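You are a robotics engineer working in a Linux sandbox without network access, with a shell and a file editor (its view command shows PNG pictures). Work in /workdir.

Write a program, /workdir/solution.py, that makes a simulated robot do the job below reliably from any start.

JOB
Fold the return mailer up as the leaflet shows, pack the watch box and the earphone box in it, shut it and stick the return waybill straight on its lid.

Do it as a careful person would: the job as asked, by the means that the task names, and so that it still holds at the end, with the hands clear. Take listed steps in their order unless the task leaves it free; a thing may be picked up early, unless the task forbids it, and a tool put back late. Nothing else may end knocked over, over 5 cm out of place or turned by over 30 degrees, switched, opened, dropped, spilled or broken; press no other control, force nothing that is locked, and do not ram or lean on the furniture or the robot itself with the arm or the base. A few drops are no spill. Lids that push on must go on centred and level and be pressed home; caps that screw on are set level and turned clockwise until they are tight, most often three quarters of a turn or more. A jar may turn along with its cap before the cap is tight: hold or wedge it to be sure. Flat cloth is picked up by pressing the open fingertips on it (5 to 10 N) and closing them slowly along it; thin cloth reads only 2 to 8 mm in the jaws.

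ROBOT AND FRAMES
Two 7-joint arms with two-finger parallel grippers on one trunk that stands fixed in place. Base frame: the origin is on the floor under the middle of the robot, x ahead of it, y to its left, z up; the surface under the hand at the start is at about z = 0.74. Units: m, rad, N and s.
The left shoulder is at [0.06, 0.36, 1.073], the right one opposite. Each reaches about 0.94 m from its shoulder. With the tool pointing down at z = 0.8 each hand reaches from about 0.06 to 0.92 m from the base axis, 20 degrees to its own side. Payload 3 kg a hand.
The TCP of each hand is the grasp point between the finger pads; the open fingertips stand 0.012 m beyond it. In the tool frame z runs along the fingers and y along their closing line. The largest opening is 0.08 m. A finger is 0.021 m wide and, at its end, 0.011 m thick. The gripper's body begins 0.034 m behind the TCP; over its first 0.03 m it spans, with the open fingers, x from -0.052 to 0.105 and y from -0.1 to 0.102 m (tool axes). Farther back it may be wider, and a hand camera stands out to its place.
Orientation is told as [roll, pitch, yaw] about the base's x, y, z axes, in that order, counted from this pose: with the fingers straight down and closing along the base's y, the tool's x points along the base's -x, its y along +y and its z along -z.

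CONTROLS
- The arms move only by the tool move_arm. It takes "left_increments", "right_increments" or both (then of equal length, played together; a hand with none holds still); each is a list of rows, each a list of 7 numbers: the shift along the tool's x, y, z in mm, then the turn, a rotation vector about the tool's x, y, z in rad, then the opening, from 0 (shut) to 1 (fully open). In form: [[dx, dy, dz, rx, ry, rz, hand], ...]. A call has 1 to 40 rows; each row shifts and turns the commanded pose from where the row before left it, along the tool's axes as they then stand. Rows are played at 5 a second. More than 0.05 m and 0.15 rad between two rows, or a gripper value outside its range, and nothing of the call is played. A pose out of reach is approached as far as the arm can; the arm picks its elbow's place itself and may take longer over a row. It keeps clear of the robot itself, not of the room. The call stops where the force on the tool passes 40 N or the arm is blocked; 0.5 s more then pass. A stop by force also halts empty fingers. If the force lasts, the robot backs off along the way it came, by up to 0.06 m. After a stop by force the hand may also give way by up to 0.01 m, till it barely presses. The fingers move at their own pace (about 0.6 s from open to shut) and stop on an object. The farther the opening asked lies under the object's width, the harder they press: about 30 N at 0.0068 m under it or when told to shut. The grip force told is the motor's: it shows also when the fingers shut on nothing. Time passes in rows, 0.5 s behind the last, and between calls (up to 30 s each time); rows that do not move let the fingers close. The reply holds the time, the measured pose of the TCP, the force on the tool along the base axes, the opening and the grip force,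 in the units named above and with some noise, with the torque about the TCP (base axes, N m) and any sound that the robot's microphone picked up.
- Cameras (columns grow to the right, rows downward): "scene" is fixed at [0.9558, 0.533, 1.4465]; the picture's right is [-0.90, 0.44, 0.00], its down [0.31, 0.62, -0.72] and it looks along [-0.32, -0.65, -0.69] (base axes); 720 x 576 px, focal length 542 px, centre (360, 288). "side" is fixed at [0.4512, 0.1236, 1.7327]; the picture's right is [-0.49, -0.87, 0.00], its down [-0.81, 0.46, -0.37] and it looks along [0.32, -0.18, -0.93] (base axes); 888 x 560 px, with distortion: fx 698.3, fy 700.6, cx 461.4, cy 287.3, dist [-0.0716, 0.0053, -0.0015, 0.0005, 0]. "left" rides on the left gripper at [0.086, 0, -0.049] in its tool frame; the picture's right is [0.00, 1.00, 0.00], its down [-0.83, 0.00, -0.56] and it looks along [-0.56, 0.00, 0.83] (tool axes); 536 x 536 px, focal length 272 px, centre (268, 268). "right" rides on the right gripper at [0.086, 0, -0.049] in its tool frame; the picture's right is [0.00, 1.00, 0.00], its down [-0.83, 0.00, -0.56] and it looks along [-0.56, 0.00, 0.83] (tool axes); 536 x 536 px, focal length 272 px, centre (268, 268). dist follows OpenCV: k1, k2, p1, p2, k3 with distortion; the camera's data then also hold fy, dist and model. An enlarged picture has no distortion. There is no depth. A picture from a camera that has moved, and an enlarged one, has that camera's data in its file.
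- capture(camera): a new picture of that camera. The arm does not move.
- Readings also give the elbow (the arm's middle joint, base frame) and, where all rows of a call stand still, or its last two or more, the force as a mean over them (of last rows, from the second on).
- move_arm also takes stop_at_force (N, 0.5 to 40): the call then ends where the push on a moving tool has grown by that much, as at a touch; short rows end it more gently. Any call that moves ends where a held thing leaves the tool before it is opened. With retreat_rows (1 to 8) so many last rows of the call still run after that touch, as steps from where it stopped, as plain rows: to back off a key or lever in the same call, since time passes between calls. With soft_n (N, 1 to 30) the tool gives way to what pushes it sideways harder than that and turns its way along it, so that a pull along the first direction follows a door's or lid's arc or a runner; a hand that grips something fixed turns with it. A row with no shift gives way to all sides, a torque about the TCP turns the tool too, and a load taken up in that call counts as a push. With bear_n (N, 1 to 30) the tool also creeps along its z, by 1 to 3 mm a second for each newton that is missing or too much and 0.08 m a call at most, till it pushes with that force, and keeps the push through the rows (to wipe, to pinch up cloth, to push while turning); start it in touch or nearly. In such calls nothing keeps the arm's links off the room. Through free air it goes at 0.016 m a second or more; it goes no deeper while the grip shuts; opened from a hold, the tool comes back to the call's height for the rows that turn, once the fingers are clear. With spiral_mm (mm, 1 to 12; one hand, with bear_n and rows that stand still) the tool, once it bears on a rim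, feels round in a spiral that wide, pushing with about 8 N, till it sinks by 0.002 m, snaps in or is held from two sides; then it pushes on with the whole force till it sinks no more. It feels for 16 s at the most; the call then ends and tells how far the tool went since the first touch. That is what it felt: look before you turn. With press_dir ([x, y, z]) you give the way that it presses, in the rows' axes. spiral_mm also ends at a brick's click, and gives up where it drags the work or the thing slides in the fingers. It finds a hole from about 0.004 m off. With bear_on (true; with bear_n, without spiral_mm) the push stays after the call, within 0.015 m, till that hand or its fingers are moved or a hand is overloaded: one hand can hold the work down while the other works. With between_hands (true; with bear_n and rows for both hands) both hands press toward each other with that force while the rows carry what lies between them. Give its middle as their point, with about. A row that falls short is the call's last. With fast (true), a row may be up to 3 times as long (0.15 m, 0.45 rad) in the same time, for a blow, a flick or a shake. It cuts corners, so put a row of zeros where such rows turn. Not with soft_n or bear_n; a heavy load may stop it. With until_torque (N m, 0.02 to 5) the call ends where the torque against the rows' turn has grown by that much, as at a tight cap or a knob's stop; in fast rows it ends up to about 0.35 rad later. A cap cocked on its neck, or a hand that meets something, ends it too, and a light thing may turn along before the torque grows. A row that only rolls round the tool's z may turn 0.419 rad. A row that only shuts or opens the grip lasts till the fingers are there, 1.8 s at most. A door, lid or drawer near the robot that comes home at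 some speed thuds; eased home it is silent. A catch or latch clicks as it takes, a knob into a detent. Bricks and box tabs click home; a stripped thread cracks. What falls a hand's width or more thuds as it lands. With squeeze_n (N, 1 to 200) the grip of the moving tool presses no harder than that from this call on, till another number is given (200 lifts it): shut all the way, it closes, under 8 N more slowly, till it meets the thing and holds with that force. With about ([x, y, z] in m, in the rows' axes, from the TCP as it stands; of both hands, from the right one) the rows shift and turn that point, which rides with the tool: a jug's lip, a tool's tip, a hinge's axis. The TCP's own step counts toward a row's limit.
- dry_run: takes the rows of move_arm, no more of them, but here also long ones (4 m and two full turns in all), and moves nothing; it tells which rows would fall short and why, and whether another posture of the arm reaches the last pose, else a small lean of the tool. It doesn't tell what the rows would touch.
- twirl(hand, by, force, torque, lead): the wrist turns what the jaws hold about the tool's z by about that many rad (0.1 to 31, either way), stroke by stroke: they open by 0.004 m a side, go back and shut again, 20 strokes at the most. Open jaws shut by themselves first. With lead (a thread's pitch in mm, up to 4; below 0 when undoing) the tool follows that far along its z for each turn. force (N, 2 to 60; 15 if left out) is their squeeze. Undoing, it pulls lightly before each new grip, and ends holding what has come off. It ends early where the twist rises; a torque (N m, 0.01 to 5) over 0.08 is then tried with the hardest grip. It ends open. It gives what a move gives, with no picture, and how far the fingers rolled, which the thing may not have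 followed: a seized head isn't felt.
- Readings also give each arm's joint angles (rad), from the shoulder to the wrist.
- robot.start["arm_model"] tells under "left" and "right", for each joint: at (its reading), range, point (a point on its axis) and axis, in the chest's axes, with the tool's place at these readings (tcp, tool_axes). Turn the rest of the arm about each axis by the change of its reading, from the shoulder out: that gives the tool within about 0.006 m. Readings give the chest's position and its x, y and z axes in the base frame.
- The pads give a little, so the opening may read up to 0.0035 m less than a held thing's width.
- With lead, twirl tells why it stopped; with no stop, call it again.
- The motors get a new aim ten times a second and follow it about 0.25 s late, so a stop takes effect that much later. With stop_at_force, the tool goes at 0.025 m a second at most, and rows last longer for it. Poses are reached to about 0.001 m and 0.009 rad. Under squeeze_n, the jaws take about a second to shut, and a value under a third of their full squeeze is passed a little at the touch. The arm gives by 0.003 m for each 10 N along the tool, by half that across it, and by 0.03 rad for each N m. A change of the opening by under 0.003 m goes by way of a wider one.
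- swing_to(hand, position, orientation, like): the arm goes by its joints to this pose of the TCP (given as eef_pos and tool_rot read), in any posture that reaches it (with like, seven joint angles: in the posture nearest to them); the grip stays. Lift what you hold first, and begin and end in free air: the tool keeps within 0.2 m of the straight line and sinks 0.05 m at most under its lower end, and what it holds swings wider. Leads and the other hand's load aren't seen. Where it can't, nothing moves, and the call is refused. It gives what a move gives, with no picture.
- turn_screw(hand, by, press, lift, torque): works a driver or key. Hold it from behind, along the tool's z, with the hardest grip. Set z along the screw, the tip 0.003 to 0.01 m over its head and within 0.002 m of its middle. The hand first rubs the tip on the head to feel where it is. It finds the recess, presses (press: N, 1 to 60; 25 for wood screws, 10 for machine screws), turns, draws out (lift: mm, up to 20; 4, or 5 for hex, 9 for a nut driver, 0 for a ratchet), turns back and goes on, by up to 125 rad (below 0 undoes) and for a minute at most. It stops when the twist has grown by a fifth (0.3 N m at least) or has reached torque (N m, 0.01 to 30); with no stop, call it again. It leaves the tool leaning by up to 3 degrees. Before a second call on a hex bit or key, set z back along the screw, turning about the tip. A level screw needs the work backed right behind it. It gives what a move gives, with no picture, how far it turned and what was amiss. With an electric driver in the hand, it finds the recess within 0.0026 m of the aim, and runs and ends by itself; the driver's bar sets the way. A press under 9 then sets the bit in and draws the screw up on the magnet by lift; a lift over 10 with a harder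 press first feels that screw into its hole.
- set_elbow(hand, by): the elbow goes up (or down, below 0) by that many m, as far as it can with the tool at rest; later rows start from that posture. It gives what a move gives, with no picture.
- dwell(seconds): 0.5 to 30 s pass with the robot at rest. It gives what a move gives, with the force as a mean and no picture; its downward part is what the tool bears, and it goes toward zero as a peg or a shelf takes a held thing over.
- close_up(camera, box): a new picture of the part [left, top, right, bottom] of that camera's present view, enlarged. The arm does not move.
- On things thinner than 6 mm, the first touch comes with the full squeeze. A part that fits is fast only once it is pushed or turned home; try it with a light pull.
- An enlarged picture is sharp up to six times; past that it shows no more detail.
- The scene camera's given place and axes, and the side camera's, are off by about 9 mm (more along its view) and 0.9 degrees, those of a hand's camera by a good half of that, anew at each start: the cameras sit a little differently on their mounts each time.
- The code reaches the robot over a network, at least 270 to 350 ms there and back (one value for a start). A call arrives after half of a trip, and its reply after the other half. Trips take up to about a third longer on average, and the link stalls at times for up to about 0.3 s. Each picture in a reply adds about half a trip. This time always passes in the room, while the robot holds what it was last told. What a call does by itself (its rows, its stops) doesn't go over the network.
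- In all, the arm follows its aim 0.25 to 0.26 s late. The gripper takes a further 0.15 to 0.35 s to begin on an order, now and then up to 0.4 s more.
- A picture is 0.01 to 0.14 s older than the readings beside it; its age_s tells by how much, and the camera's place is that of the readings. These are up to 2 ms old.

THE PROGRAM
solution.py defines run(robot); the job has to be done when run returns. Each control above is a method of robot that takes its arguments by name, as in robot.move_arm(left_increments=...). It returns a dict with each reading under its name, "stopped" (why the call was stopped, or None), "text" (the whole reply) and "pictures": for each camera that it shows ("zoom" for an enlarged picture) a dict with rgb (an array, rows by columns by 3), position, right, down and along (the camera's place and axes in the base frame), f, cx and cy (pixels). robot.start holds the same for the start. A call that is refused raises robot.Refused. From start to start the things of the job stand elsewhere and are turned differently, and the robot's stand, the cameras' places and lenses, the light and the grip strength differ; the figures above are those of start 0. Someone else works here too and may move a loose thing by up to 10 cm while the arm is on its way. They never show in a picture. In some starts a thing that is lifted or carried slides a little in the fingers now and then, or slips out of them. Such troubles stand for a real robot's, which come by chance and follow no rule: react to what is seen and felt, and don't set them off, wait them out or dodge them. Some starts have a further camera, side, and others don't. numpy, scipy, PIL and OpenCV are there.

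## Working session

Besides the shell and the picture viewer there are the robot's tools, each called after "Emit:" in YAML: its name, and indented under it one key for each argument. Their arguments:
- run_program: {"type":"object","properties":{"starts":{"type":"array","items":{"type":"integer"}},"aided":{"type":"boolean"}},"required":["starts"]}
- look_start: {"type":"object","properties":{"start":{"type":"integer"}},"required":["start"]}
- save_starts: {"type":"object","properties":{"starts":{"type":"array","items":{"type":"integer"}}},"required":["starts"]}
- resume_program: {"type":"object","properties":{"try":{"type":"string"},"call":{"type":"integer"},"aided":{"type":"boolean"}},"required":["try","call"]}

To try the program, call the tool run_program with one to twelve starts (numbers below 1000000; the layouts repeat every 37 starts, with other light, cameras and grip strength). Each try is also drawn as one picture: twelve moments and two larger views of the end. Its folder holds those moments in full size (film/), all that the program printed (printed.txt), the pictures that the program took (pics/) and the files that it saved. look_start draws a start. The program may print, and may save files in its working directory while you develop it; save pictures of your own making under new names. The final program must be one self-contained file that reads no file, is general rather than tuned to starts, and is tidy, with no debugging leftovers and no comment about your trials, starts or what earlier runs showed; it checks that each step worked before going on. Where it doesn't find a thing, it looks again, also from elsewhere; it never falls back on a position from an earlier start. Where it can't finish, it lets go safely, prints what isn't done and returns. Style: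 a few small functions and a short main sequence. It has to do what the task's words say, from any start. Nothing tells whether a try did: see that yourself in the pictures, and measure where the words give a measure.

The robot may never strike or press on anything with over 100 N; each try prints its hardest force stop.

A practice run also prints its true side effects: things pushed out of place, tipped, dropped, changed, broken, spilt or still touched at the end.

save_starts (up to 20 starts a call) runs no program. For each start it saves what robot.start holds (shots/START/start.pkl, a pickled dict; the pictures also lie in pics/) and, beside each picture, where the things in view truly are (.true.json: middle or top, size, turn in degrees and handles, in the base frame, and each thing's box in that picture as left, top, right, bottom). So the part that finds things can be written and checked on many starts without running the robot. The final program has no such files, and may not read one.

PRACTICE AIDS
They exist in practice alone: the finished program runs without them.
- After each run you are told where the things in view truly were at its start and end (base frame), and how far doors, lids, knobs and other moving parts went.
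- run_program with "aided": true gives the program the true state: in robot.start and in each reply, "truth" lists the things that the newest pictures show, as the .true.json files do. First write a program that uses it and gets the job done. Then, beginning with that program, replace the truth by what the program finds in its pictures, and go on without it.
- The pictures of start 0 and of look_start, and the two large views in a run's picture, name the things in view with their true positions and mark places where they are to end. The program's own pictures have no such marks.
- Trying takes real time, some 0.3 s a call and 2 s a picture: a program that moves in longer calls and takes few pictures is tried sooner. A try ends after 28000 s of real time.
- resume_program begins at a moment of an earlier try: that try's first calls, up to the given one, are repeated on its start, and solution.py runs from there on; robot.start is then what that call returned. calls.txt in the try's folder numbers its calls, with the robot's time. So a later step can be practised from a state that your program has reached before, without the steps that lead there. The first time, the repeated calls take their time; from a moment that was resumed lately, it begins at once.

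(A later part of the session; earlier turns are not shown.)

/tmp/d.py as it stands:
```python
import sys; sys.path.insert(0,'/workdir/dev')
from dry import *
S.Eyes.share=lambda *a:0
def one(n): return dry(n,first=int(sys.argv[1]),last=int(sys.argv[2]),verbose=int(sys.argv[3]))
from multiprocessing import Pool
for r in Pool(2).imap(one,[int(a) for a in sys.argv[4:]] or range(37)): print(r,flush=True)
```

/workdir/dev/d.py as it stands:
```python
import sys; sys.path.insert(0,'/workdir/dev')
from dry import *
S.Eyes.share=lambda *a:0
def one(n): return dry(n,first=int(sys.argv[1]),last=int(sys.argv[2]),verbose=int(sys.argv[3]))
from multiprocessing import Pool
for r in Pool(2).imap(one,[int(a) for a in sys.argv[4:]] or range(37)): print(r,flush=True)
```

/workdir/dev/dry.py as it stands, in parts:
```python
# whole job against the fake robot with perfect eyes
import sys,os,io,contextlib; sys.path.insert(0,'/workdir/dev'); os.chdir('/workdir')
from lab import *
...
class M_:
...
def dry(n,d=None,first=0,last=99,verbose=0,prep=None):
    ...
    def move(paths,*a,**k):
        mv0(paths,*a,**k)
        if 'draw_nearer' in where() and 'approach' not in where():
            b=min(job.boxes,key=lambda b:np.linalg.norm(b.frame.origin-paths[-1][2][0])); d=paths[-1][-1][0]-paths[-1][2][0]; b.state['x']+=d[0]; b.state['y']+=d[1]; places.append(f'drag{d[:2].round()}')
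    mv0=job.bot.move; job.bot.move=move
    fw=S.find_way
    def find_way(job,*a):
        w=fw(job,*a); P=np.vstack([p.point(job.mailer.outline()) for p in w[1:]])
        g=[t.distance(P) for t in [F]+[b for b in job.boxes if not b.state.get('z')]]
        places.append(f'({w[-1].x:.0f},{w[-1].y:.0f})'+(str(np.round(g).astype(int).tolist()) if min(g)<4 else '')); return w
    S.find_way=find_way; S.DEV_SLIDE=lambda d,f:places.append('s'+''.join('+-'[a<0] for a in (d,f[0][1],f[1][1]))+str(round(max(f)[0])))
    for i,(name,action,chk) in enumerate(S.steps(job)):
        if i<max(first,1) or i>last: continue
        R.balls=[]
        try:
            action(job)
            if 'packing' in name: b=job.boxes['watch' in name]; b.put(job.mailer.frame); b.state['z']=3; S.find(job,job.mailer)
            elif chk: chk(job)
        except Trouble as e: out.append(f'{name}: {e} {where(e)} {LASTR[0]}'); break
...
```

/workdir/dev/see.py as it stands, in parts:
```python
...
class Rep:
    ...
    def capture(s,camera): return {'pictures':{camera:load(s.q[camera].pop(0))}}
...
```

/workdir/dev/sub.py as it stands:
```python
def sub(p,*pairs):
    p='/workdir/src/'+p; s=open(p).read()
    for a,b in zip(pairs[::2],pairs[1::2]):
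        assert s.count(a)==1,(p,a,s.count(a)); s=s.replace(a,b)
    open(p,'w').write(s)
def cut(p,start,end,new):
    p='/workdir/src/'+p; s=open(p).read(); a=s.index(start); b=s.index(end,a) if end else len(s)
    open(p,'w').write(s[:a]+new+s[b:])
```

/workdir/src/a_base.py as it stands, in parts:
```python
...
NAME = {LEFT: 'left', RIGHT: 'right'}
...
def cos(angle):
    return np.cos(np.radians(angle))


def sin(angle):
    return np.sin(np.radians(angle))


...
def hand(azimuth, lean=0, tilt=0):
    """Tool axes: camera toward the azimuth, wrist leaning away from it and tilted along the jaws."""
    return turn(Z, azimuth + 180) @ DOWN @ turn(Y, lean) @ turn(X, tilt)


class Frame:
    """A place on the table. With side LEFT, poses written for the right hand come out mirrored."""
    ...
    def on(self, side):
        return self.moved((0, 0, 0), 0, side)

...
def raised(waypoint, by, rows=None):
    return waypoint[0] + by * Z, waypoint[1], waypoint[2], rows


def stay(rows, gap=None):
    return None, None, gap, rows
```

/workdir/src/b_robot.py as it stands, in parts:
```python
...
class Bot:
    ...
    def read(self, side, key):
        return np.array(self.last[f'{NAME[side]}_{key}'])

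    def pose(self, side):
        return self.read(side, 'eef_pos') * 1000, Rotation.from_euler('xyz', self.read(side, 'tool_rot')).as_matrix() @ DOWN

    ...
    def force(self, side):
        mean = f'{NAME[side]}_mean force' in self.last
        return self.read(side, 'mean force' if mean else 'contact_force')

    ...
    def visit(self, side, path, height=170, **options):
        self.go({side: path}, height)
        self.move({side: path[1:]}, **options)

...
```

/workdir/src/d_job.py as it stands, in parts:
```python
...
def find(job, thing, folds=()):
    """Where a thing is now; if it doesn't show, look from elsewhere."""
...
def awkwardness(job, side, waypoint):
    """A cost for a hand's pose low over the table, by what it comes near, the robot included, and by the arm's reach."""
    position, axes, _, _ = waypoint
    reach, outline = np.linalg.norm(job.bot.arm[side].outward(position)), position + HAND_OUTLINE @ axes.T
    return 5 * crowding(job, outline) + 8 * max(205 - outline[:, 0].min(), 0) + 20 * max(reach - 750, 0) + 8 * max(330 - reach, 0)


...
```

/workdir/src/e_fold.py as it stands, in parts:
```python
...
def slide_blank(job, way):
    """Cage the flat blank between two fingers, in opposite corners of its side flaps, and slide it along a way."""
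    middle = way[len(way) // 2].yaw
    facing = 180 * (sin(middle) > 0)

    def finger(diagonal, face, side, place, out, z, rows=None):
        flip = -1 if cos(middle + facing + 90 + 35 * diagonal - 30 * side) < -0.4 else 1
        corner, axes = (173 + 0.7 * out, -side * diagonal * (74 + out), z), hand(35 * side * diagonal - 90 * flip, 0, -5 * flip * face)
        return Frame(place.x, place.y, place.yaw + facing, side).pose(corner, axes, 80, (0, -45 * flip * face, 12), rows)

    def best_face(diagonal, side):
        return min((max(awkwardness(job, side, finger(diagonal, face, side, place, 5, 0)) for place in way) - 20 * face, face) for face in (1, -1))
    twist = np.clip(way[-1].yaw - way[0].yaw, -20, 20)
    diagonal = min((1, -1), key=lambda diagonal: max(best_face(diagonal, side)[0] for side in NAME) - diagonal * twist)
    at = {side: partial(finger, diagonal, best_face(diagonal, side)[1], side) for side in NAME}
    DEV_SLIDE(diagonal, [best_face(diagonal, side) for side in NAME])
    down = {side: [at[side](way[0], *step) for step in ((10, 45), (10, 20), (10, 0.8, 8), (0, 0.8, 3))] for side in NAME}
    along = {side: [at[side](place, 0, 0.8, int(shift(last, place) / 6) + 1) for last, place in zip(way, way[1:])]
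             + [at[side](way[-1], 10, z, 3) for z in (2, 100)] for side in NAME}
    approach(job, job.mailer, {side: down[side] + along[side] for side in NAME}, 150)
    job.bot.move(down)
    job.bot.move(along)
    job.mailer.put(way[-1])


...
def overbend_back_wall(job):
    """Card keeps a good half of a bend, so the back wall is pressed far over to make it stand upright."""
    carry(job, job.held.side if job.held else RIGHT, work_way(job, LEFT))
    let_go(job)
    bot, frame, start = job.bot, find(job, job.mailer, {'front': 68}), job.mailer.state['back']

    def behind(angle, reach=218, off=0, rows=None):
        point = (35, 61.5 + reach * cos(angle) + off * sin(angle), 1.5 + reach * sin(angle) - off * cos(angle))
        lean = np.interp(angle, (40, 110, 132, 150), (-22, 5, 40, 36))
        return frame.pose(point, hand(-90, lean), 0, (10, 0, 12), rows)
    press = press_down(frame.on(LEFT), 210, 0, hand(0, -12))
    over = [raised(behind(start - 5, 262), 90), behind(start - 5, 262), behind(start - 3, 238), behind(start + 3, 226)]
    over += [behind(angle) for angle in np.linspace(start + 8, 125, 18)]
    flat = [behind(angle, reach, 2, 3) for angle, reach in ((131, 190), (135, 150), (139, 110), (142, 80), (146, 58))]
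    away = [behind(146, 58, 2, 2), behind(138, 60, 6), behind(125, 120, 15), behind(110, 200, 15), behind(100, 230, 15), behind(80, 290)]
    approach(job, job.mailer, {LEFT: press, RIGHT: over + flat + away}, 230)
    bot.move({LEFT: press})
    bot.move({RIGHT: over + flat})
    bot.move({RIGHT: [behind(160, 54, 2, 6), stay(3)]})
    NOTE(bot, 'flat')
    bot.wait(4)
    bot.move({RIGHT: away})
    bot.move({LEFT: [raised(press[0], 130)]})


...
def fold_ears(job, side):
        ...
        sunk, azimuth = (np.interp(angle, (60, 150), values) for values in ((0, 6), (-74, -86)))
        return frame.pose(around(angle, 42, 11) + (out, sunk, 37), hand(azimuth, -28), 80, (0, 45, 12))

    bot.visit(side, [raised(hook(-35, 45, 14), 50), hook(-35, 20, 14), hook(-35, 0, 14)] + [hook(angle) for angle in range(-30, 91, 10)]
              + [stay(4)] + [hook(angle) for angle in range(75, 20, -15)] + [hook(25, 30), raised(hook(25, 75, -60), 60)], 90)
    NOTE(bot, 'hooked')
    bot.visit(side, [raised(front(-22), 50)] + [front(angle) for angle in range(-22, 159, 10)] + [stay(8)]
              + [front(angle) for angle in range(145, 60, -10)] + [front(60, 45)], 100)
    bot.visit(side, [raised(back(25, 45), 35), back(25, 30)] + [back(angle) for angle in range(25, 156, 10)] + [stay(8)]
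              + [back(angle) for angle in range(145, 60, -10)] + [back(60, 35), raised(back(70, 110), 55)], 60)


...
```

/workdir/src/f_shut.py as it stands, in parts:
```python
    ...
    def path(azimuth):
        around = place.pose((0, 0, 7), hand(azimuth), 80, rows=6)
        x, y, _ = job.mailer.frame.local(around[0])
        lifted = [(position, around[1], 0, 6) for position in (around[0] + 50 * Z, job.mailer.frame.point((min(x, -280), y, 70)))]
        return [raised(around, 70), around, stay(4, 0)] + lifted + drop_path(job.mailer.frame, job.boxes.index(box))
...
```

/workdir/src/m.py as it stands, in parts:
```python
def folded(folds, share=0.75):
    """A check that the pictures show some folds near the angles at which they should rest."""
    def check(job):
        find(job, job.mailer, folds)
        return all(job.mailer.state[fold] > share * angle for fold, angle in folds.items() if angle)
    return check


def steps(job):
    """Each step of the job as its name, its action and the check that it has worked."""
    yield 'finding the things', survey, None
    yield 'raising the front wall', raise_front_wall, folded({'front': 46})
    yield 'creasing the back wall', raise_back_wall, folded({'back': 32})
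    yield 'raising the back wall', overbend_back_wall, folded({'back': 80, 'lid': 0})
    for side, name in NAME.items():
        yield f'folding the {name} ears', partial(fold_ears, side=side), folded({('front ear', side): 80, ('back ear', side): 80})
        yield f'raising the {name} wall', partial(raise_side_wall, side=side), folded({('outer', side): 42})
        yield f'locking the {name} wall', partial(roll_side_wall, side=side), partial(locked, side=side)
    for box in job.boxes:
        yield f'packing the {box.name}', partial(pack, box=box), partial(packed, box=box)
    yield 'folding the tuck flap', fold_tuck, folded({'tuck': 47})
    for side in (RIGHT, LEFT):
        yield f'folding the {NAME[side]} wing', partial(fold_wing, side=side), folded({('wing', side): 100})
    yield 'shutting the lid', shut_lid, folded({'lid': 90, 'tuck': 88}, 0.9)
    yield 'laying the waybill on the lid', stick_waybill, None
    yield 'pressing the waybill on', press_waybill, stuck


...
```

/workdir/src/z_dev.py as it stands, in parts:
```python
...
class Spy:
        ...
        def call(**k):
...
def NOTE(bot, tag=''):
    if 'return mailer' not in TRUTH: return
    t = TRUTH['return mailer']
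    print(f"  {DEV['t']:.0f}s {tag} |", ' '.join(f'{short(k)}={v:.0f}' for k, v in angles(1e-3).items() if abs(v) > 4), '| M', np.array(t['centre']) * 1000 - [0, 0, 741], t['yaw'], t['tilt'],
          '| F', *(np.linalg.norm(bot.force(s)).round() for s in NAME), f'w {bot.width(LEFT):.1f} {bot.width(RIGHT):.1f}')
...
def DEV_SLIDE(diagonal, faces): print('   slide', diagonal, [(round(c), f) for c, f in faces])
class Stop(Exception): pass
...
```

```bash
cd /workdir; cut -c1-230 runs/068_start0/dev.txt; cat /tmp/dry1.txt; ls runs/068_start0/pics | tr '\n' ' '
```

```text
== 526s #184 folding the right ears [559.7 -79.7 270. ] 484.0 435
  596s hooked | front=88 Ltop=83 Louter=90 Linner=96 Lbear=90 back=84 | M [560. -21.   0.] -90.0 0 | F 2.0 1.0 w 2.4 72.1
  626s ear 5 F [ 0.4 -0.2  0.1] | Rfear=88 front=89 Ltop=83 Louter=90 Linner=96 Lbear=90 Rbear=65 | M [560. -21.   1.] -90.0 0 | F 2.0 0.0 w 2.5 80.1
  630s ear 9 F [ 0.1 -1.  -0.2] | Rfear=88 front=89 Ltop=83 Louter=90 Linner=96 Lbear=90 Rbear=93 | M [560. -21.   1.] -90.0 0 | F 2.0 1.0 w 2.5 80.0
  633s ear 12 F [-0.  -0.9 -0.2] | Rfear=88 front=89 Ltop=83 Louter=90 Linner=96 Lbear=90 Rbear=113 | M [560. -20.   1.] -90.0 0 | F 2.0 1.0 w 2.8 80.0
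  637s ear 13 F [-0.6 -0.3 -0.5] | Rfear=88 front=89 Ltop=83 Louter=90 Linner=96 Rbear=125 back=84 | M [561. -20.   1.] -90.0 0 | F 2.0 1.0 w 2.6 80.1
  640s ear 14 F [ 0.1 -0.7 -0.2] | Rfear=88 front=89 Ltop=83 Louter=90 Linner=96 Rbear=136 back=84 | M [560. -20.   1.] -90.0 0 | F 2.0 1.0 w 2.7 79.8
  643s ear 15 F [-1.1  0.2  0.3] | Rfear=88 front=89 Ltop=83 Louter=90 Linner=96 Rbear=145 back=84 | M [561. -20.   1.] -90.0 0 | F 2.0 1.0 w 2.7 79.8
  646s ear 16 F [-0.8 -0.  -0.6] | Rfear=88 front=89 Ltop=83 Louter=90 Linner=96 Rbear=156 back=84 | M [561. -20.   1.] -90.0 0 | F 2.0 1.0 w 2.8 79.8
  652s ear 17 F [-0.7 -0.  -0.5] | Rfear=88 front=89 Ltop=83 Louter=90 Linner=96 Rbear=156 back=84 | M [561. -20.   1.] -90.0 0 | F 2.0 1.0 w 2.8 79.8
  665s see mailer  err [-0.8  0.5 -0.1] Rfear=80/88 Rbear=80/75 cpu 1.7
== 665s #262 raising the right wall [559.2 -20.5 269.9] 484.0 435
  688s on finger | Rfear=88 front=88 Router=40 Ltop=83 Rtop=8 Louter=90 Linner=96 Lbear=90 Rbear=79 Rinner=8 | M [557. -19.   1.] -90.0 0 | F 2.0 2.0 w 2.7 0.1
  702s see mailer  err [-0.6  0.5 -0.1] Router=41/41 cpu 1.9
== 702s #272 locking the right wall [556.4 -19.5 269.9] 484.0 435
  736s down | Rfear=90 front=88 Router=89 Ltop=83 Rtop=95 Louter=90 Linner=97 Lbear=90 Rbear=90 Rinner=67 | M [556. -22.   1.] -90.0 0 | F 4.0 7.0 w 2.3 20.5
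  740s pressed 0 30.9 grip 20.4 | Rfear=90 front=88 Router=89 Ltop=83 Rtop=85 Louter=90 Linner=97 Lbear=90 Rbear=90 Rinner=82 | M [556. -22.   0.] -90.0 0 | F 4.0 5.0 w 2.3 17.0
  745s pressed 10 18.6 grip 7.1 | Rfear=89 front=88 Router=89 Ltop=83 Rtop=78 Louter=90 Linner=97 Lbear=90 Rbear=89 Rinner=92 back=86 | M [557. -21.   1.] -90.0 0 | F 3.0 20.0 w 2.3 18.7
  749s pressed 10 18.4 grip 7.4 | Rfear=90 front=88 Router=89 Ltop=83 Rtop=78 Louter=90 Linner=97 Lbear=90 Rbear=89 Rinner=91 back=86 | M [556. -21.   0.] -90.0 0 | F 3.0 20.0 w 2.3 18.7
  753s pressed 0 27.8 grip 30.1 | Rfear=90 front=88 Router=90 Ltop=83 Rtop=74 Louter=90 Linner=97 Lbear=90 Rbear=90 Rinner=106 | M [557. -21.   4.] -90.0 1 | F 4.0 5.0 w 2.3 8.8
   > 759s #287 heard: click, click
  759s pressed 10 18.6 grip 5.8 | Rfear=90 front=88 Router=90 Ltop=83 Rtop=86 Louter=90 Linner=97 Lbear=90 Rbear=90 Rinner=95 back=86 | M [557. -20.   1.] -90.0 0 | F 3.0 18.0 w 2.3 9.7
== 764s #288 packing the earphone box [556.4 -19.5 270. ] 484.0 435
stopped
0 E485 452s [0.27, 33.13]   (575,-130) s+++351 (575,-130) s-++20 (575,-130) s-++45 (575,-130) (560,-120) (560,-70)[81, 163, -19] (560,-70)[103, 212, -19]
     raising the front wall: watch box -2 finger [635. 121. 766.   9.]
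     raising the back wall: watch box -4 finger [613. 136. 764.   9.]
1 E385 420s [0.25, 33.13]   (475,50) s+++-20 (475,50) (525,50)
2 E285 497s [0.0, 33.13] ('raise_back_wall:952>carry:845>hold:834>approach:726>call:207', (0.0, 'l4'))  (375,0) s--+260 (375,0) (445,0) (495,10)
3 E385 413s [0.22, 33.13]   (475,60) s+++-20 (475,60) (525,60)
4 E385 420s [0.16, 33.13]   (475,40) s-++-20 (475,40) (525,40)
5 E285 444s [0.09, 33.13]   (375,-40) s--+186 (375,-40) (445,-40) (495,-30)
     raising the front wall: watch box -1 finger [342. 213. 758.   8.]
6 E385 408s [0.16, 25.19]   (475,-130)[37, -1, 46] s-++-20 (475,-130)[33, -1, 54] (525,-120)[32, -18, 30] (525,-80)[53, 59, -8] (525,-80)[73, 133, -8]
7 E335 427s [0.16, 25.44]   (425,-130) s-++-20 (425,-130) (495,-130) (525,-80)[51, 60, -18] (525,-80)[99, 76, -18]
     raising the back wall: watch box -11 finger [480. 122. 756.   8.]
8 E385 425s [0.19, 30.35]   (475,-60) s-++-20 (475,-60) (525,-60) (525,-50)
9 E435 389s [0.16, 23.93]   (525,-110) s-++-20 (525,-110) (525,-80)[92, 75, -17] (525,-80)[92, 162, -17]
10 E385 414s [0.18, 33.13]   (475,-40) s+++-20 (475,-40) (525,-40) (525,-30)
11 E285 450s [0.12, 33.13]   (375,-90) s--+346 (375,-90) (445,-80) (495,-50)
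     raising the front wall: feeder 5 body, watch box -9 finger [352. 156. 757.   8.]
12 E335 435s [0.11, 33.13]   (425,-10)[24, 64, -8] s+++-20 (425,-10)[22, 90, -8] (495,-10) (525,0)
13 E335 432s [0.15, 33.13]   (425,-30) s-++-20 (425,-30) (495,-30) (525,-20)
14 E335 423s [0.07, 25.58]   (425,-100) s+++339 (425,-100) (495,-80)[45, 20, -8] (525,-80)[20, 7, -8] (525,-70)[29, 29, -18]
15 E335 455s [0.11, 33.13]   (425,10) s+++-20 (425,10) (495,10)[48, -18, 18] (525,30)
     creasing the back wall: earphone box -2 cam [700. 118. 767.  22.]
16 E385 423s [0.16, 33.13]   (475,-10)[24, 92, -7] s-++-20 (475,-10)[24, 94, -7] (525,-10)
17 E335 433s [0.16, 33.13]   (425,-40) s-++84 (425,-40) (495,-40) (525,-30)
18 E385 411s [0.2, 33.13]   (475,-40) s-++-20 (475,-40) (525,-40) (525,-30)
19 E435 407s [0.22, 33.13]   (525,-40) s-++0 (525,-40)
20 E335 427s [0.18, 33.13]   (425,50) s+++-20 (425,50) (495,50) (525,50)
     creasing the back wall: earphone box -5 corner [610. 246. 757.   5.]
21 E435 426s [0.21, 33.13]   (525,0) s+++-20 (525,0)
22 E435 429s [0.21, 33.13]   (525,0) s-++-20 (525,0) (525,-10)
23 E335 440s [0.16, 25.79]   (425,-80) s-++-20 (425,-80) (495,-80) (525,-80)[86, -4, 15] (525,-80)[86, -4, 16]
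     raising the back wall: earphone box 0 finger [578. 126. 764.   9.]
24 E435 421s [0.26, 33.13]   (525,20) s+++-20 (525,20)
25 E335 433s [0.17, 33.13]   (425,-60) s-++-20 (425,-60) (495,-60) (525,-30) (525,-10)
26 E385 402s [0.16, 24.21]   (475,-130)[55, -18, 39] s-++-20 (475,-130)[58, -18, 39] (525,-130)[49, -18, 6] (525,-90)[52, -18, 20] (525,-90)[108, -18, 24]
     raising the back wall: earphone box -21 finger [480. 112. 746.   8.]
27 E335 427s [0.14, 33.13]   (425,-50) s-++26 (425,-50) (495,-50) (525,-50)
28 E335 431s [0.11, 33.13]   (425,-10) s+++-20 (425,-10) (495,-10) (525,-10)
29 E435 385s [0.12, 29.35]   (525,-70)
30 E335 432s [0.18, 28.08]   (425,-80) s--+20 (425,-80) (495,-80) (525,-70)
31 E385 401s [0.16, 25.31]   (475,-110) s-++-20 (475,-110) (525,-110) (525,-80)[86, 72, -15] (525,-80)[86, 126, -15]
32 E285 458s [0.13, 33.13]   (375,-70) s--+20 (375,-70) (445,-70) (495,-10) (495,10)
33 E335 446s [0.11, 33.13]   (425,10) s+++-20 (425,10) (495,10) (525,20)
34 E285 448s [0.02, 33.13] ('raise_front_wall:920>bring_to_edge:910>find_way:791>find:717>park:707>call:207', (0.02, 'l2'))  (375,-30) s--+156 (375,-30) (445,-30) (495,-30)
35 E435 391s [0.14, 21.08]   (525,-130)[66, 28, -10] s-++-16 (525,-130)[94, 130, -10] (525,-100)[95, 113, -19] (525,-100)[135, 133, -19]
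     raising the front wall: watch box 0 finger [553.  92. 757.   8.]
36 E335 426s [0.17, 28.0]   (425,-90) s-++-20 (425,-90) (495,-80) (525,-70)
224_scene.json 224_scene.png 225_right.json 225_right.png 226_left.json 226_left.png 227_side.json 227_side.png 233_scene.json 233_scene.png 234_right.json 234_right.png 235_left.json 235_left.png 236_side.json 236_side.png 241_scene.json 241_scene.png 242_right.json 242_right.png 243_left.json 243_left.png 244_side.json 244_side.png 248_scene.json 248_scene.png 249_right.json 249_right.png 250_left.json 250_left.png 251_side.json 251_side.png 266_scene.json 266_scene.png 269_scene.json 269_scene.png 272_scene.json 272_scene.png 274_right.json 274_right.png 275_side.json 275_side.png 277_scene.json 277_scene.png 280_scene.json 280_scene.png 283_scene.json 283_scene.png 286_scene.json 286_scene.png 288_right.json 288_right.png 289_side.json 289_side.png 291_scene.json 291_scene.png 297_scene.json 297_scene.png 298_right.json 298_right.png 299_left.json 299_left.png 300_side.json 300_side.png 308_scene.json 308_scene.png 309_right.json 309_right.png 310_left.json 310_left.png 311_side.json 311_side.png 
```

```bash
cd /workdir; grep -E "^==|TROUBLE|!" runs/066_start2/dev.txt | head -8 | cut -c1-200; python3 - <<'E'
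import sys; sys.path.insert(0,'/workdir/dev')
from sub import *
cut('e_fold.py','    middle = way[len(way) // 2].yaw','    down = {side: [at[side]','''    middle, twist = len(way) // 2, np.clip(way[-1].yaw - way[0].yaw, -20, 20)

    def finger(side, diagonal, style, place, out, z, rows=None):
        skew, flip, face = style
        x, y = 162.5 + 10.5 * sin(skew) + 5.5 * cos(skew), 62.2 + 10.5 * cos(skew) + 5.5 * sin(skew)
        frame = Frame(place.x, place.y, place.yaw + 180 * (sin(way[middle].yaw) > 0), side)
        axes = hand(skew * side * diagonal - 90 * flip, 0, -5 * flip * face)
        return frame.pose((x + 0.7 * out, -side * diagonal * (y + out), z), axes, 80, (0, -45 * flip * face, 12), rows)

    def cost(side, diagonal, style):
        poses = [finger(side, diagonal, style, place, 5, 0) for place in way]
        wrung = poses[middle][1][:, 0] @ (cos(30), side * sin(30), 0) > 0.4
        return max(awkwardness(job, side, pose) for pose in poses) + 2000 * wrung + style[0] - 20 * style[2]

    def best(side, diagonal):
        return min((cost(side, diagonal, style), style) for style in product((35, 80), (1, -1), (1, -1)))
    diagonal = min((1, -1), key=lambda diagonal: sum(best(side, diagonal)[0] for side in NAME) - diagonal * twist)
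    at = {side: partial(finger, side, diagonal, best(side, diagonal)[1]) for side in NAME}
    DEV_SLIDE(diagonal, [best(side, diagonal) for side in NAME])
''')
p='/workdir/dev/dry.py'; s=open(p).read()
s=s.replace("'s'+''.join('+-'[a<0] for a in (d,f[0][1],f[1][1]))+str(round(max(f)[0]))","'s'+'+-'[d<0]+''.join(f'<{a}{\"+-\"[b<0]}{\"+-\"[c<0]}{k:.0f}>' for k,(a,b,c) in f)")
open(p,'w').write(s)
E
./mk; (python3 dev/d.py 1 2 0 > /tmp/dry1.txt 2>&1 &) ; sleep 8; cat > dev/p_ear.py <<'E'
import inspect
_src = inspect.getsource(fold_ears) if 0 else open('/dev/null').read()
def fold_ears(job, side, _old=fold_ears):
    _old(job, side)
    bot, frame = job.bot, find(job, job.mailer).on(side); NOTE(bot, 'rest0')
    def around(angle, reach, off):
        return np.array([100 + reach * cos(angle) + off * sin(angle), 61.5 - reach * sin(angle) + off * cos(angle), 0])
    def back(angle, out=0, more=0, rows=None):
        sunk, azimuth = (np.interp(angle, (60, 150), values) for values in ((0, 6), (-74, -86)))
        return frame.pose(around(angle, 42, 11) + (out, sunk + more, 37), hand(azimuth, -28), 80, (0, 45, 12), rows)
    def look(tag):
        bot.robot.capture(camera='scene'); bot.robot.capture(camera='side'); bot.last = bot.call('dwell', seconds=0.5); NOTE(bot, f'{tag} F {bot.force(side)}')
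    bot.visit(side, [raised(back(25, 45), 35), back(25, 30), back(45)], 60)
    for more, wait, rows in ((0, 1, 1), (0, 1, 4), (0, 10, 1), (4, 1, 1), (8, 1, 1), (11, 1, 1), (11, 10, 3)):
        bot.move({side: [back(a) for a in range(45, 156, 10)] + [back(155, 0, more, 4)]}); look(f'peak {more}'); bot.wait(wait)
        bot.move({side: [back(a, rows=rows) for a in range(145, 40, -10)]}); look(f'rest wait {wait} rows {rows}')
    bot.move({side: [back(60, 35), raised(back(70, 110), 55)]}); look('out'); bot.wait(20); look('later'); raise Stop()
E
./mk resume=067_start0:184 probe=dev/p_ear.py troubles=2
```

```text
== 0s #0 finding the things
== 13s #10 raising the front wall [472.6  22.9 -96.8] 285.0
== 124s #47 creasing the back wall [388.7  -0.1 -88.5] 285.0
== 208s #77 raising the back wall [445.5  -1.  -89.9] 285.0
== 320s #131 folding the left ears [486.3  11.8 -92.6] 285.0
== 406s #164 raising the left wall [487.    9.8 -92.5] 285.0
== 483s #201 locking the left wall [488.2   9.4 -92.6] 285.0
   ! 515s #206 stopped in row 5 (left hand): the held thing left the tool; the commanded pose is now the measured one
resume at folding the right ears
```

Emit:
resume_program:
  try: "067_start0"
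  call: 184
  aided: true

```text
start 0: the program ran to its end; ended at 820 s after 132 calls; force stops 0; side effects: return box front is still touched; picture: runs/069_start0/film.png
truly, at the start (base frame, m): return mailer middle [0.68, -0.09, 0.741], turned 127.0 degrees; watch box middle [0.6, 0.166, 0.749], turned 156.0 degrees; return mailer inside top [0.677, -0.092, 0.743], turned 127.0 degrees; earphone box middle [0.859, 0.243, 0.749], turned -158.0 degrees; return waybill middle [0.744, -0.408, 0.815], turned -79.0 degrees; return mailer left lid wing middle [0.599, -0.293, 0.741], turned to 0.0 degrees (shut 90.0, open 0.0); return mailer right inner wall middle [0.558, 0.075, 0.741], turned to 0.0 degrees (shut 90.0, open 0.0); return mailer tuck flap middle [0.461, -0.252, 0.741], turned to -0.0 degrees (shut 90.0, open 0.0); return mailer lid middle [0.532, -0.199, 0.741], turned to -0.0 degrees (shut 90.0, open 0.0); return mailer right wall top middle [0.579, 0.047, 0.741], turned to 0.0 degrees (shut 90.0, open 0.0); return mailer left back ear middle [0.682, -0.246, 0.741], turned to 0.0 degrees (shut 90.0, open 0.0); return mailer back wall middle [0.605, -0.145, 0.741], turned to -0.0 degrees (shut 90.0, open 0.0); return mailer right outer wall middle [0.599, 0.019, 0.741], turned to 0.0 degrees (shut 90.0, open 0.0); label feeder middle [0.776, -0.402, 0.777], turned -79.0 degrees; return mailer right front ear middle [0.678, 0.067, 0.741], turned to -0.0 degrees (shut 90.0, open 0.0); return mailer right back ear middle [0.53, -0.042, 0.741], turned to 0.0 degrees (shut 90.0, open 0.0)
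truly, at the end (base frame, m): return mailer middle [0.56, -0.01, 0.742], turned -90.0 degrees; watch box middle [0.598, 0.185, 0.749], turned 168.0 degrees; return mailer inside top [0.564, -0.01, 0.743], turned -90.0 degrees; earphone box middle [0.859, 0.243, 0.749], turned -158.0 degrees; return waybill middle [0.744, -0.408, 0.815], turned -79.0 degrees; return mailer left inner wall middle [0.56, 0.086, 0.774], turned to 96.6 degrees (shut 90.0, open 0.0); return mailer left wall top middle [0.56, 0.09, 0.805], turned to 82.7 degrees (shut 90.0, open 0.0); return mailer left outer wall middle [0.56, 0.093, 0.773], turned to 89.6 degrees (shut 90.0, open 0.0); return mailer front wall middle [0.497, -0.01, 0.773], turned to 88.5 degrees (shut 90.0, open 0.0); return mailer right inner wall middle [0.559, -0.214, 0.742], turned to 0.1 degrees (shut 90.0, open 0.0); return mailer right wall top middle [0.559, -0.18, 0.742], turned to -0.0 degrees (shut 90.0, open 0.0); return mailer back wall middle [0.625, -0.01, 0.773], turned to 84.0 degrees (shut 90.0, open 0.0); return mailer left lid wing middle [0.635, 0.105, 0.865], turned to 0.2 degrees (shut 90.0, open 0.0); return mailer right lid wing middle [0.635, -0.126, 0.865], turned to -1.4 degrees (shut 90.0, open 0.0); return mailer lid middle [0.635, -0.01, 0.864], turned to -0.4 degrees (shut 90.0, open 0.0); return mailer right outer wall middle [0.559, -0.145, 0.742], turned to 0.3 degrees (shut 90.0, open 0.0)
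truly, parts that move: return mailer left lid wing turns from 90 (shut) to 0 (open) degrees: 0 at the start, 0 to 0.2 on the way, 0.2 at the end; return mailer right inner wall turns from 90 (shut) to 0 (open) degrees: 0 at the start, 0 to 0.1 on the way, 0.1 at the end; return mailer tuck flap turns from 90 (shut) to 0 (open) degrees: -0 at the start, -0 to 0.8 on the way, 0.8 at the end; return mailer lid turns from 90 (shut) to 0 (open) degrees: -0 at the start, -0.5 to 0.5 on the way, -0.4 at the end; return mailer right wall top turns from 90 (shut) to 0 (open) degrees: 0 at the start, 0 to 0 on the way, -0 at the end; return mailer left back ear turns from 90 (shut) to 0 (open) degrees: 0 at the start, 0 to 89.5 on the way, 89.5 at the end; return mailer back wall turns from 90 (shut) to 0 (open) degrees: -0 at the start, -0 to 84.3 on the way, 84 at the end; return mailer right outer wall turns from 90 (shut) to 0 (open) degrees: 0 at the start, 0 to 0.8 on the way, 0.3 at the end
stopped
```

```bash
cd /workdir; sed -E 's/(front|Ltop|Louter|Linner|Lbear|Lfear)=[0-9]+ //g' runs/069_start0/dev.txt | cut -c1-160; cat /tmp/dry1.txt | cut -c1-260
```

```text
== 526s #184 folding the right ears [559.7 -79.7 270. ] 484.0 435
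  600s hooked | back=84 | M [559. -10.   1.] -90.0 0 | F 3.0 0.0 w 2.4 72.0
  643s rest0 | Rfear=88 Rbear=74 back=84 | M [559. -10.   0.] -90.0 0 | F 5.0 1.0 w 2.7 80.1
  670s peak 0 F [-0.3 -0.4 -0.2] | Rfear=88 Rbear=156 | M [560. -10.   1.] -90.0 0 | F 3.0 1.0 w 2.7 80.0
  678s rest wait 1 rows 1 F [-3.  -1.3  3.6] | Rfear=88 Rbear=62 | M [563.  -8.   0.] -89.0 0 | F 3.0 5.0 w 2.7 80.0
  684s peak 0 F [-0.3 -0.3 -0.2] | Rfear=88 Rbear=157 | M [560. -10.   1.] -90.0 0 | F 2.0 1.0 w 2.7 80.0
  699s rest wait 1 rows 4 F [-2.4 -0.8  3.1] | Rfear=88 Rbear=63 | M [562.  -9.   0.] -89.0 0 | F 3.0 4.0 w 2.7 80.0
  706s peak 0 F [-0.5 -0.5  0.2] | Rfear=88 Rbear=159 | M [561. -10.   1.] -90.0 0 | F 2.0 1.0 w 2.7 80.1
  722s rest wait 10 rows 1 F [ 0.2 -0.1 -0.2] | Rfear=88 Rbear=95 | M [560. -10.   1.] -90.0 0 | F 2.0 0.0 w 2.7 80.1
  728s peak 4 F [-0.7 -0.1 -0.1] | Rfear=88 Rbear=162 | M [560. -10.   1.] -90.0 0 | F 2.0 1.0 w 2.7 80.1
  736s rest wait 1 rows 1 F [ 0.2 -0.1  0.1] | Rfear=88 Rbear=97 | M [560. -10.   1.] -90.0 0 | F 2.0 0.0 w 2.7 80.1
  742s peak 8 F [-0.8 -0.1 -0. ] | Rfear=88 Rbear=166 | M [561. -10.   1.] -90.0 0 | F 2.0 1.0 w 2.7 80.1
  750s rest wait 1 rows 1 F [ 0.1 -0.2  0.1] | Rfear=88 Rbear=100 | M [560. -10.   1.] -90.0 0 | F 2.0 0.0 w 2.7 80.1
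  756s peak 11 F [-0.9  0.2 -0. ] | Rfear=88 Rbear=171 | M [560. -10.   1.] -90.0 0 | F 2.0 1.0 w 2.7 80.1
  764s rest wait 1 rows 1 F [-0.1 -0.2  0.2] | Rfear=88 Rbear=93 | M [560. -10.   1.] -90.0 0 | F 2.0 0.0 w 2.8 80.1
  770s peak 11 F [-0.7  0.1  0.1] | Rfear=88 Rbear=170 | M [560. -10.   1.] -90.0 0 | F 2.0 1.0 w 2.8 80.1
  791s rest wait 10 rows 3 F [ 0.1  0.  -0.1] | Rfear=88 Rbear=99 | M [560. -10.   1.] -90.0 0 | F 2.0 0.0 w 2.8 80.1
  796s out F [0.  0.2 0.1] | back=84 | M [560. -10.   1.] -90.0 0 | F 0.0 0.0 w 2.7 80.1
  819s later F [-0.2  0.2 -0.1] | back=84 | M [560. -10.   1.] -90.0 0 | F 0.0 0.0 w 2.7 80.1
stopped
0 E485 193s [0.05, 33.13] ('raise_front_wall:925>bring_to_edge:915>find_way:791>find:717>park:707>call:207', (0.05, 'l7'))  (575,-130) s+<35-+15><35-+15> (575,-130) s-<35-+55><35-+15> (575,-130) s+<80--100><35++15> (575,-130) (560,-120)
     raising the front wall: watch box -1 finger [626. 119. 750.   8.]
1 E385 141s [0.25, 33.13]   (475,50) s+<35++15><35++15> (475,50) (525,50)
2 E285 164s [0.0, 33.13] ('raise_back_wall:957>carry:845>hold:834>approach:726>call:207', (0.0, 'l4'))  (375,0) s-<80+-100><35-+39> (375,0) (445,0)
3 E385 133s [0.22, 33.13]   (475,60) s+<35++15><35++15> (475,60) (525,60)
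4 E385 138s [0.16, 33.13]   (475,40) s-<35++15><35++15> (475,40) (525,40)
5 E285 155s [0.09, 33.13]   (375,-40) s-<80+-100><35++15> (375,-40) (445,-40)
6 E385 133s [0.32, 33.13]   (475,-130)[37, -1, 46] s-<35++15><35-+15> (475,-130)[33, -1, 54] (525,-120)[32, -18, 30]
7 E335 152s [0.29, 33.13]   (425,-130) s-<35++15><35-+15> (425,-130) (495,-130)
8 E385 133s [0.23, 33.13]   (475,-60) s-<35++15><35++15> (475,-60) (525,-60)
9 E435 111s [0.37, 33.13]   (525,-110) s-<35++15><35++15> (525,-110)
10 E385 142s [0.18, 33.13]   (475,-40) s+<35++15><35++15> (475,-40) (525,-40)
11 E285 150s [0.16, 33.13]   (375,-90) s-<80+-100><80++60> (375,-90) (445,-80)
12 E335 151s [0.11, 33.13]   (425,-10)[24, 64, -8] s+<35++15><35++15> (425,-10)[22, 90, -8] (495,-10)
13 E335 155s [0.13, 33.13]   (425,-30) s-<35++15><35-+15> (425,-30) (495,-30)
14 E335 136s [0.07, 33.13]   (425,-100) s+<35-+15><35++374> (425,-100) (495,-80)[45, 20, -8]
15 E335 160s [0.11, 33.13]   (425,10) s+<35++15><35++15> (425,10) (495,10)[48, -18, 18]
     creasing the back wall: earphone box -2 cam [700. 118. 767.  22.]
16 E385 146s [0.16, 33.13]   (475,-10)[24, 92, -7] s-<35++15><35++15> (475,-10)[24, 94, -7] (525,-10)
17 E335 147s [0.16, 33.13]   (425,-40) s-<35++15><80++60> (425,-40) (495,-40)
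18 E385 134s [0.2, 33.13]   (475,-40) s-<35++15><35++15> (475,-40) (525,-40)
19 E435 130s [0.29, 33.13]   (525,-40) s-<35++15><35++36> (525,-40)
20 E335 152s [0.18, 33.13]   (425,50) s+<35++15><35++15> (425,50) (495,50)
     creasing the back wall: earphone box -5 corner [610. 246. 757.   5.]
21 E435 133s [0.21, 33.13]   (525,0) s+<35++15><35++15> (525,0)
22 E435 144s [0.21, 33.13]   (525,0) s-<35++15><35++15> (525,0) (525,-10)
23 E335 161s [0.2, 33.13]   (425,-80) s-<35++15><35++15> (425,-80) (495,-80)
24 E435 126s [0.26, 33.13]   (525,20) s+<35-+15><35++15> (525,20)
25 E335 154s [0.17, 33.13]   (425,-60) s-<35++15><35++15> (425,-60) (495,-60)
26 E385 127s [0.32, 33.13]   (475,-130)[55, -18, 39] s-<35++15><35++15> (475,-130)[58, -18, 39] (525,-130)[49, -18, 6]
27 E335 151s [0.14, 33.13]   (425,-50) s-<35++15><80-+60> (425,-50) (495,-50)
28 E335 154s [0.11, 33.13]   (425,-10) s+<35++15><35++15> (425,-10) (495,-10)
29 E435 90s [0.3, 33.14]   (525,-70)
30 E335 152s [0.2, 33.13]   (425,-80) s-<35+-55><35++15> (425,-80) (495,-80)
31 E385 124s [0.29, 33.13]   (475,-110) s-<35++15><35++15> (475,-110) (525,-110)
32 E285 158s [0.13, 33.13]   (375,-70) s-<35+-55><35-+15> (375,-70) (445,-70)
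33 E335 150s [0.11, 33.13]   (425,10) s+<35++15><35++15> (425,10) (495,10)
34 E285 156s [0.07, 33.13]   (375,-30) s-<80+-100><35++48> (375,-30) (445,-30)
35 E435 119s [0.35, 33.13]   (525,-130)[66, 28, -10] s-<35++19><35++15> (525,-130)[94, 130, -10]
     raising the front wall: watch box 0 finger [553.  92. 757.   8.]
36 E335 145s [0.21, 33.13]   (425,-90) s-<35++15><35-+15> (425,-90) (495,-80)
```

```bash
cd /workdir; python3 - <<'E'
import sys; sys.path.insert(0,'/workdir/dev')
from sub import *
sub('e_fold.py','''[back(angle) for angle in range(25, 156, 10)] + [stay(8)]
              + [back(angle) for angle in range(145, 60, -10)] + [back(60, 35), raised(back(70, 110), 55)], 60)''','''[back(angle) for angle in range(25, 156, 10)] + [stay(25)]
              + [back(angle) for angle in range(145, 80, -10)] + [back(85, 45), raised(back(75, 110), 55)], 60)''',
"bot.wait(4)","bot.wait(10)","Card keeps a good half of a bend, so the back wall is pressed far over to make it stand upright.","Card keeps a good half of a bend that is held, so the back wall is pressed far over to make it stand upright.")
sub('m.py' if 'def steps' in open('/workdir/src/m.py').read() else 'f_shut.py',"folded({('outer', side): 42})","folded({('outer', side): 42}, 0.6)")
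E
./mk troubles=6; python3 dev/d.py 1 20 0 11 35 | cut -c1-300; cp -r src bak/src_070
```

```text
11 E285 1031s [0.13, 33.13]   (375,-90) s-<80+-100><80++60> (375,-90) (445,-80) (495,-50) (525,60) (505,-120) (505,-110)
35 E435 1005s [0.14, 21.08]   (525,-130)[66, 28, -10] s-<35++19><35++15> (525,-130)[94, 130, -10] (525,-100)[95, 113, -19] (525,-100)[135, 133, -19] (545,-40) (505,-110) (505,-130)
     raising the front wall: watch box 0 finger [553.  92. 757.   8.]
```

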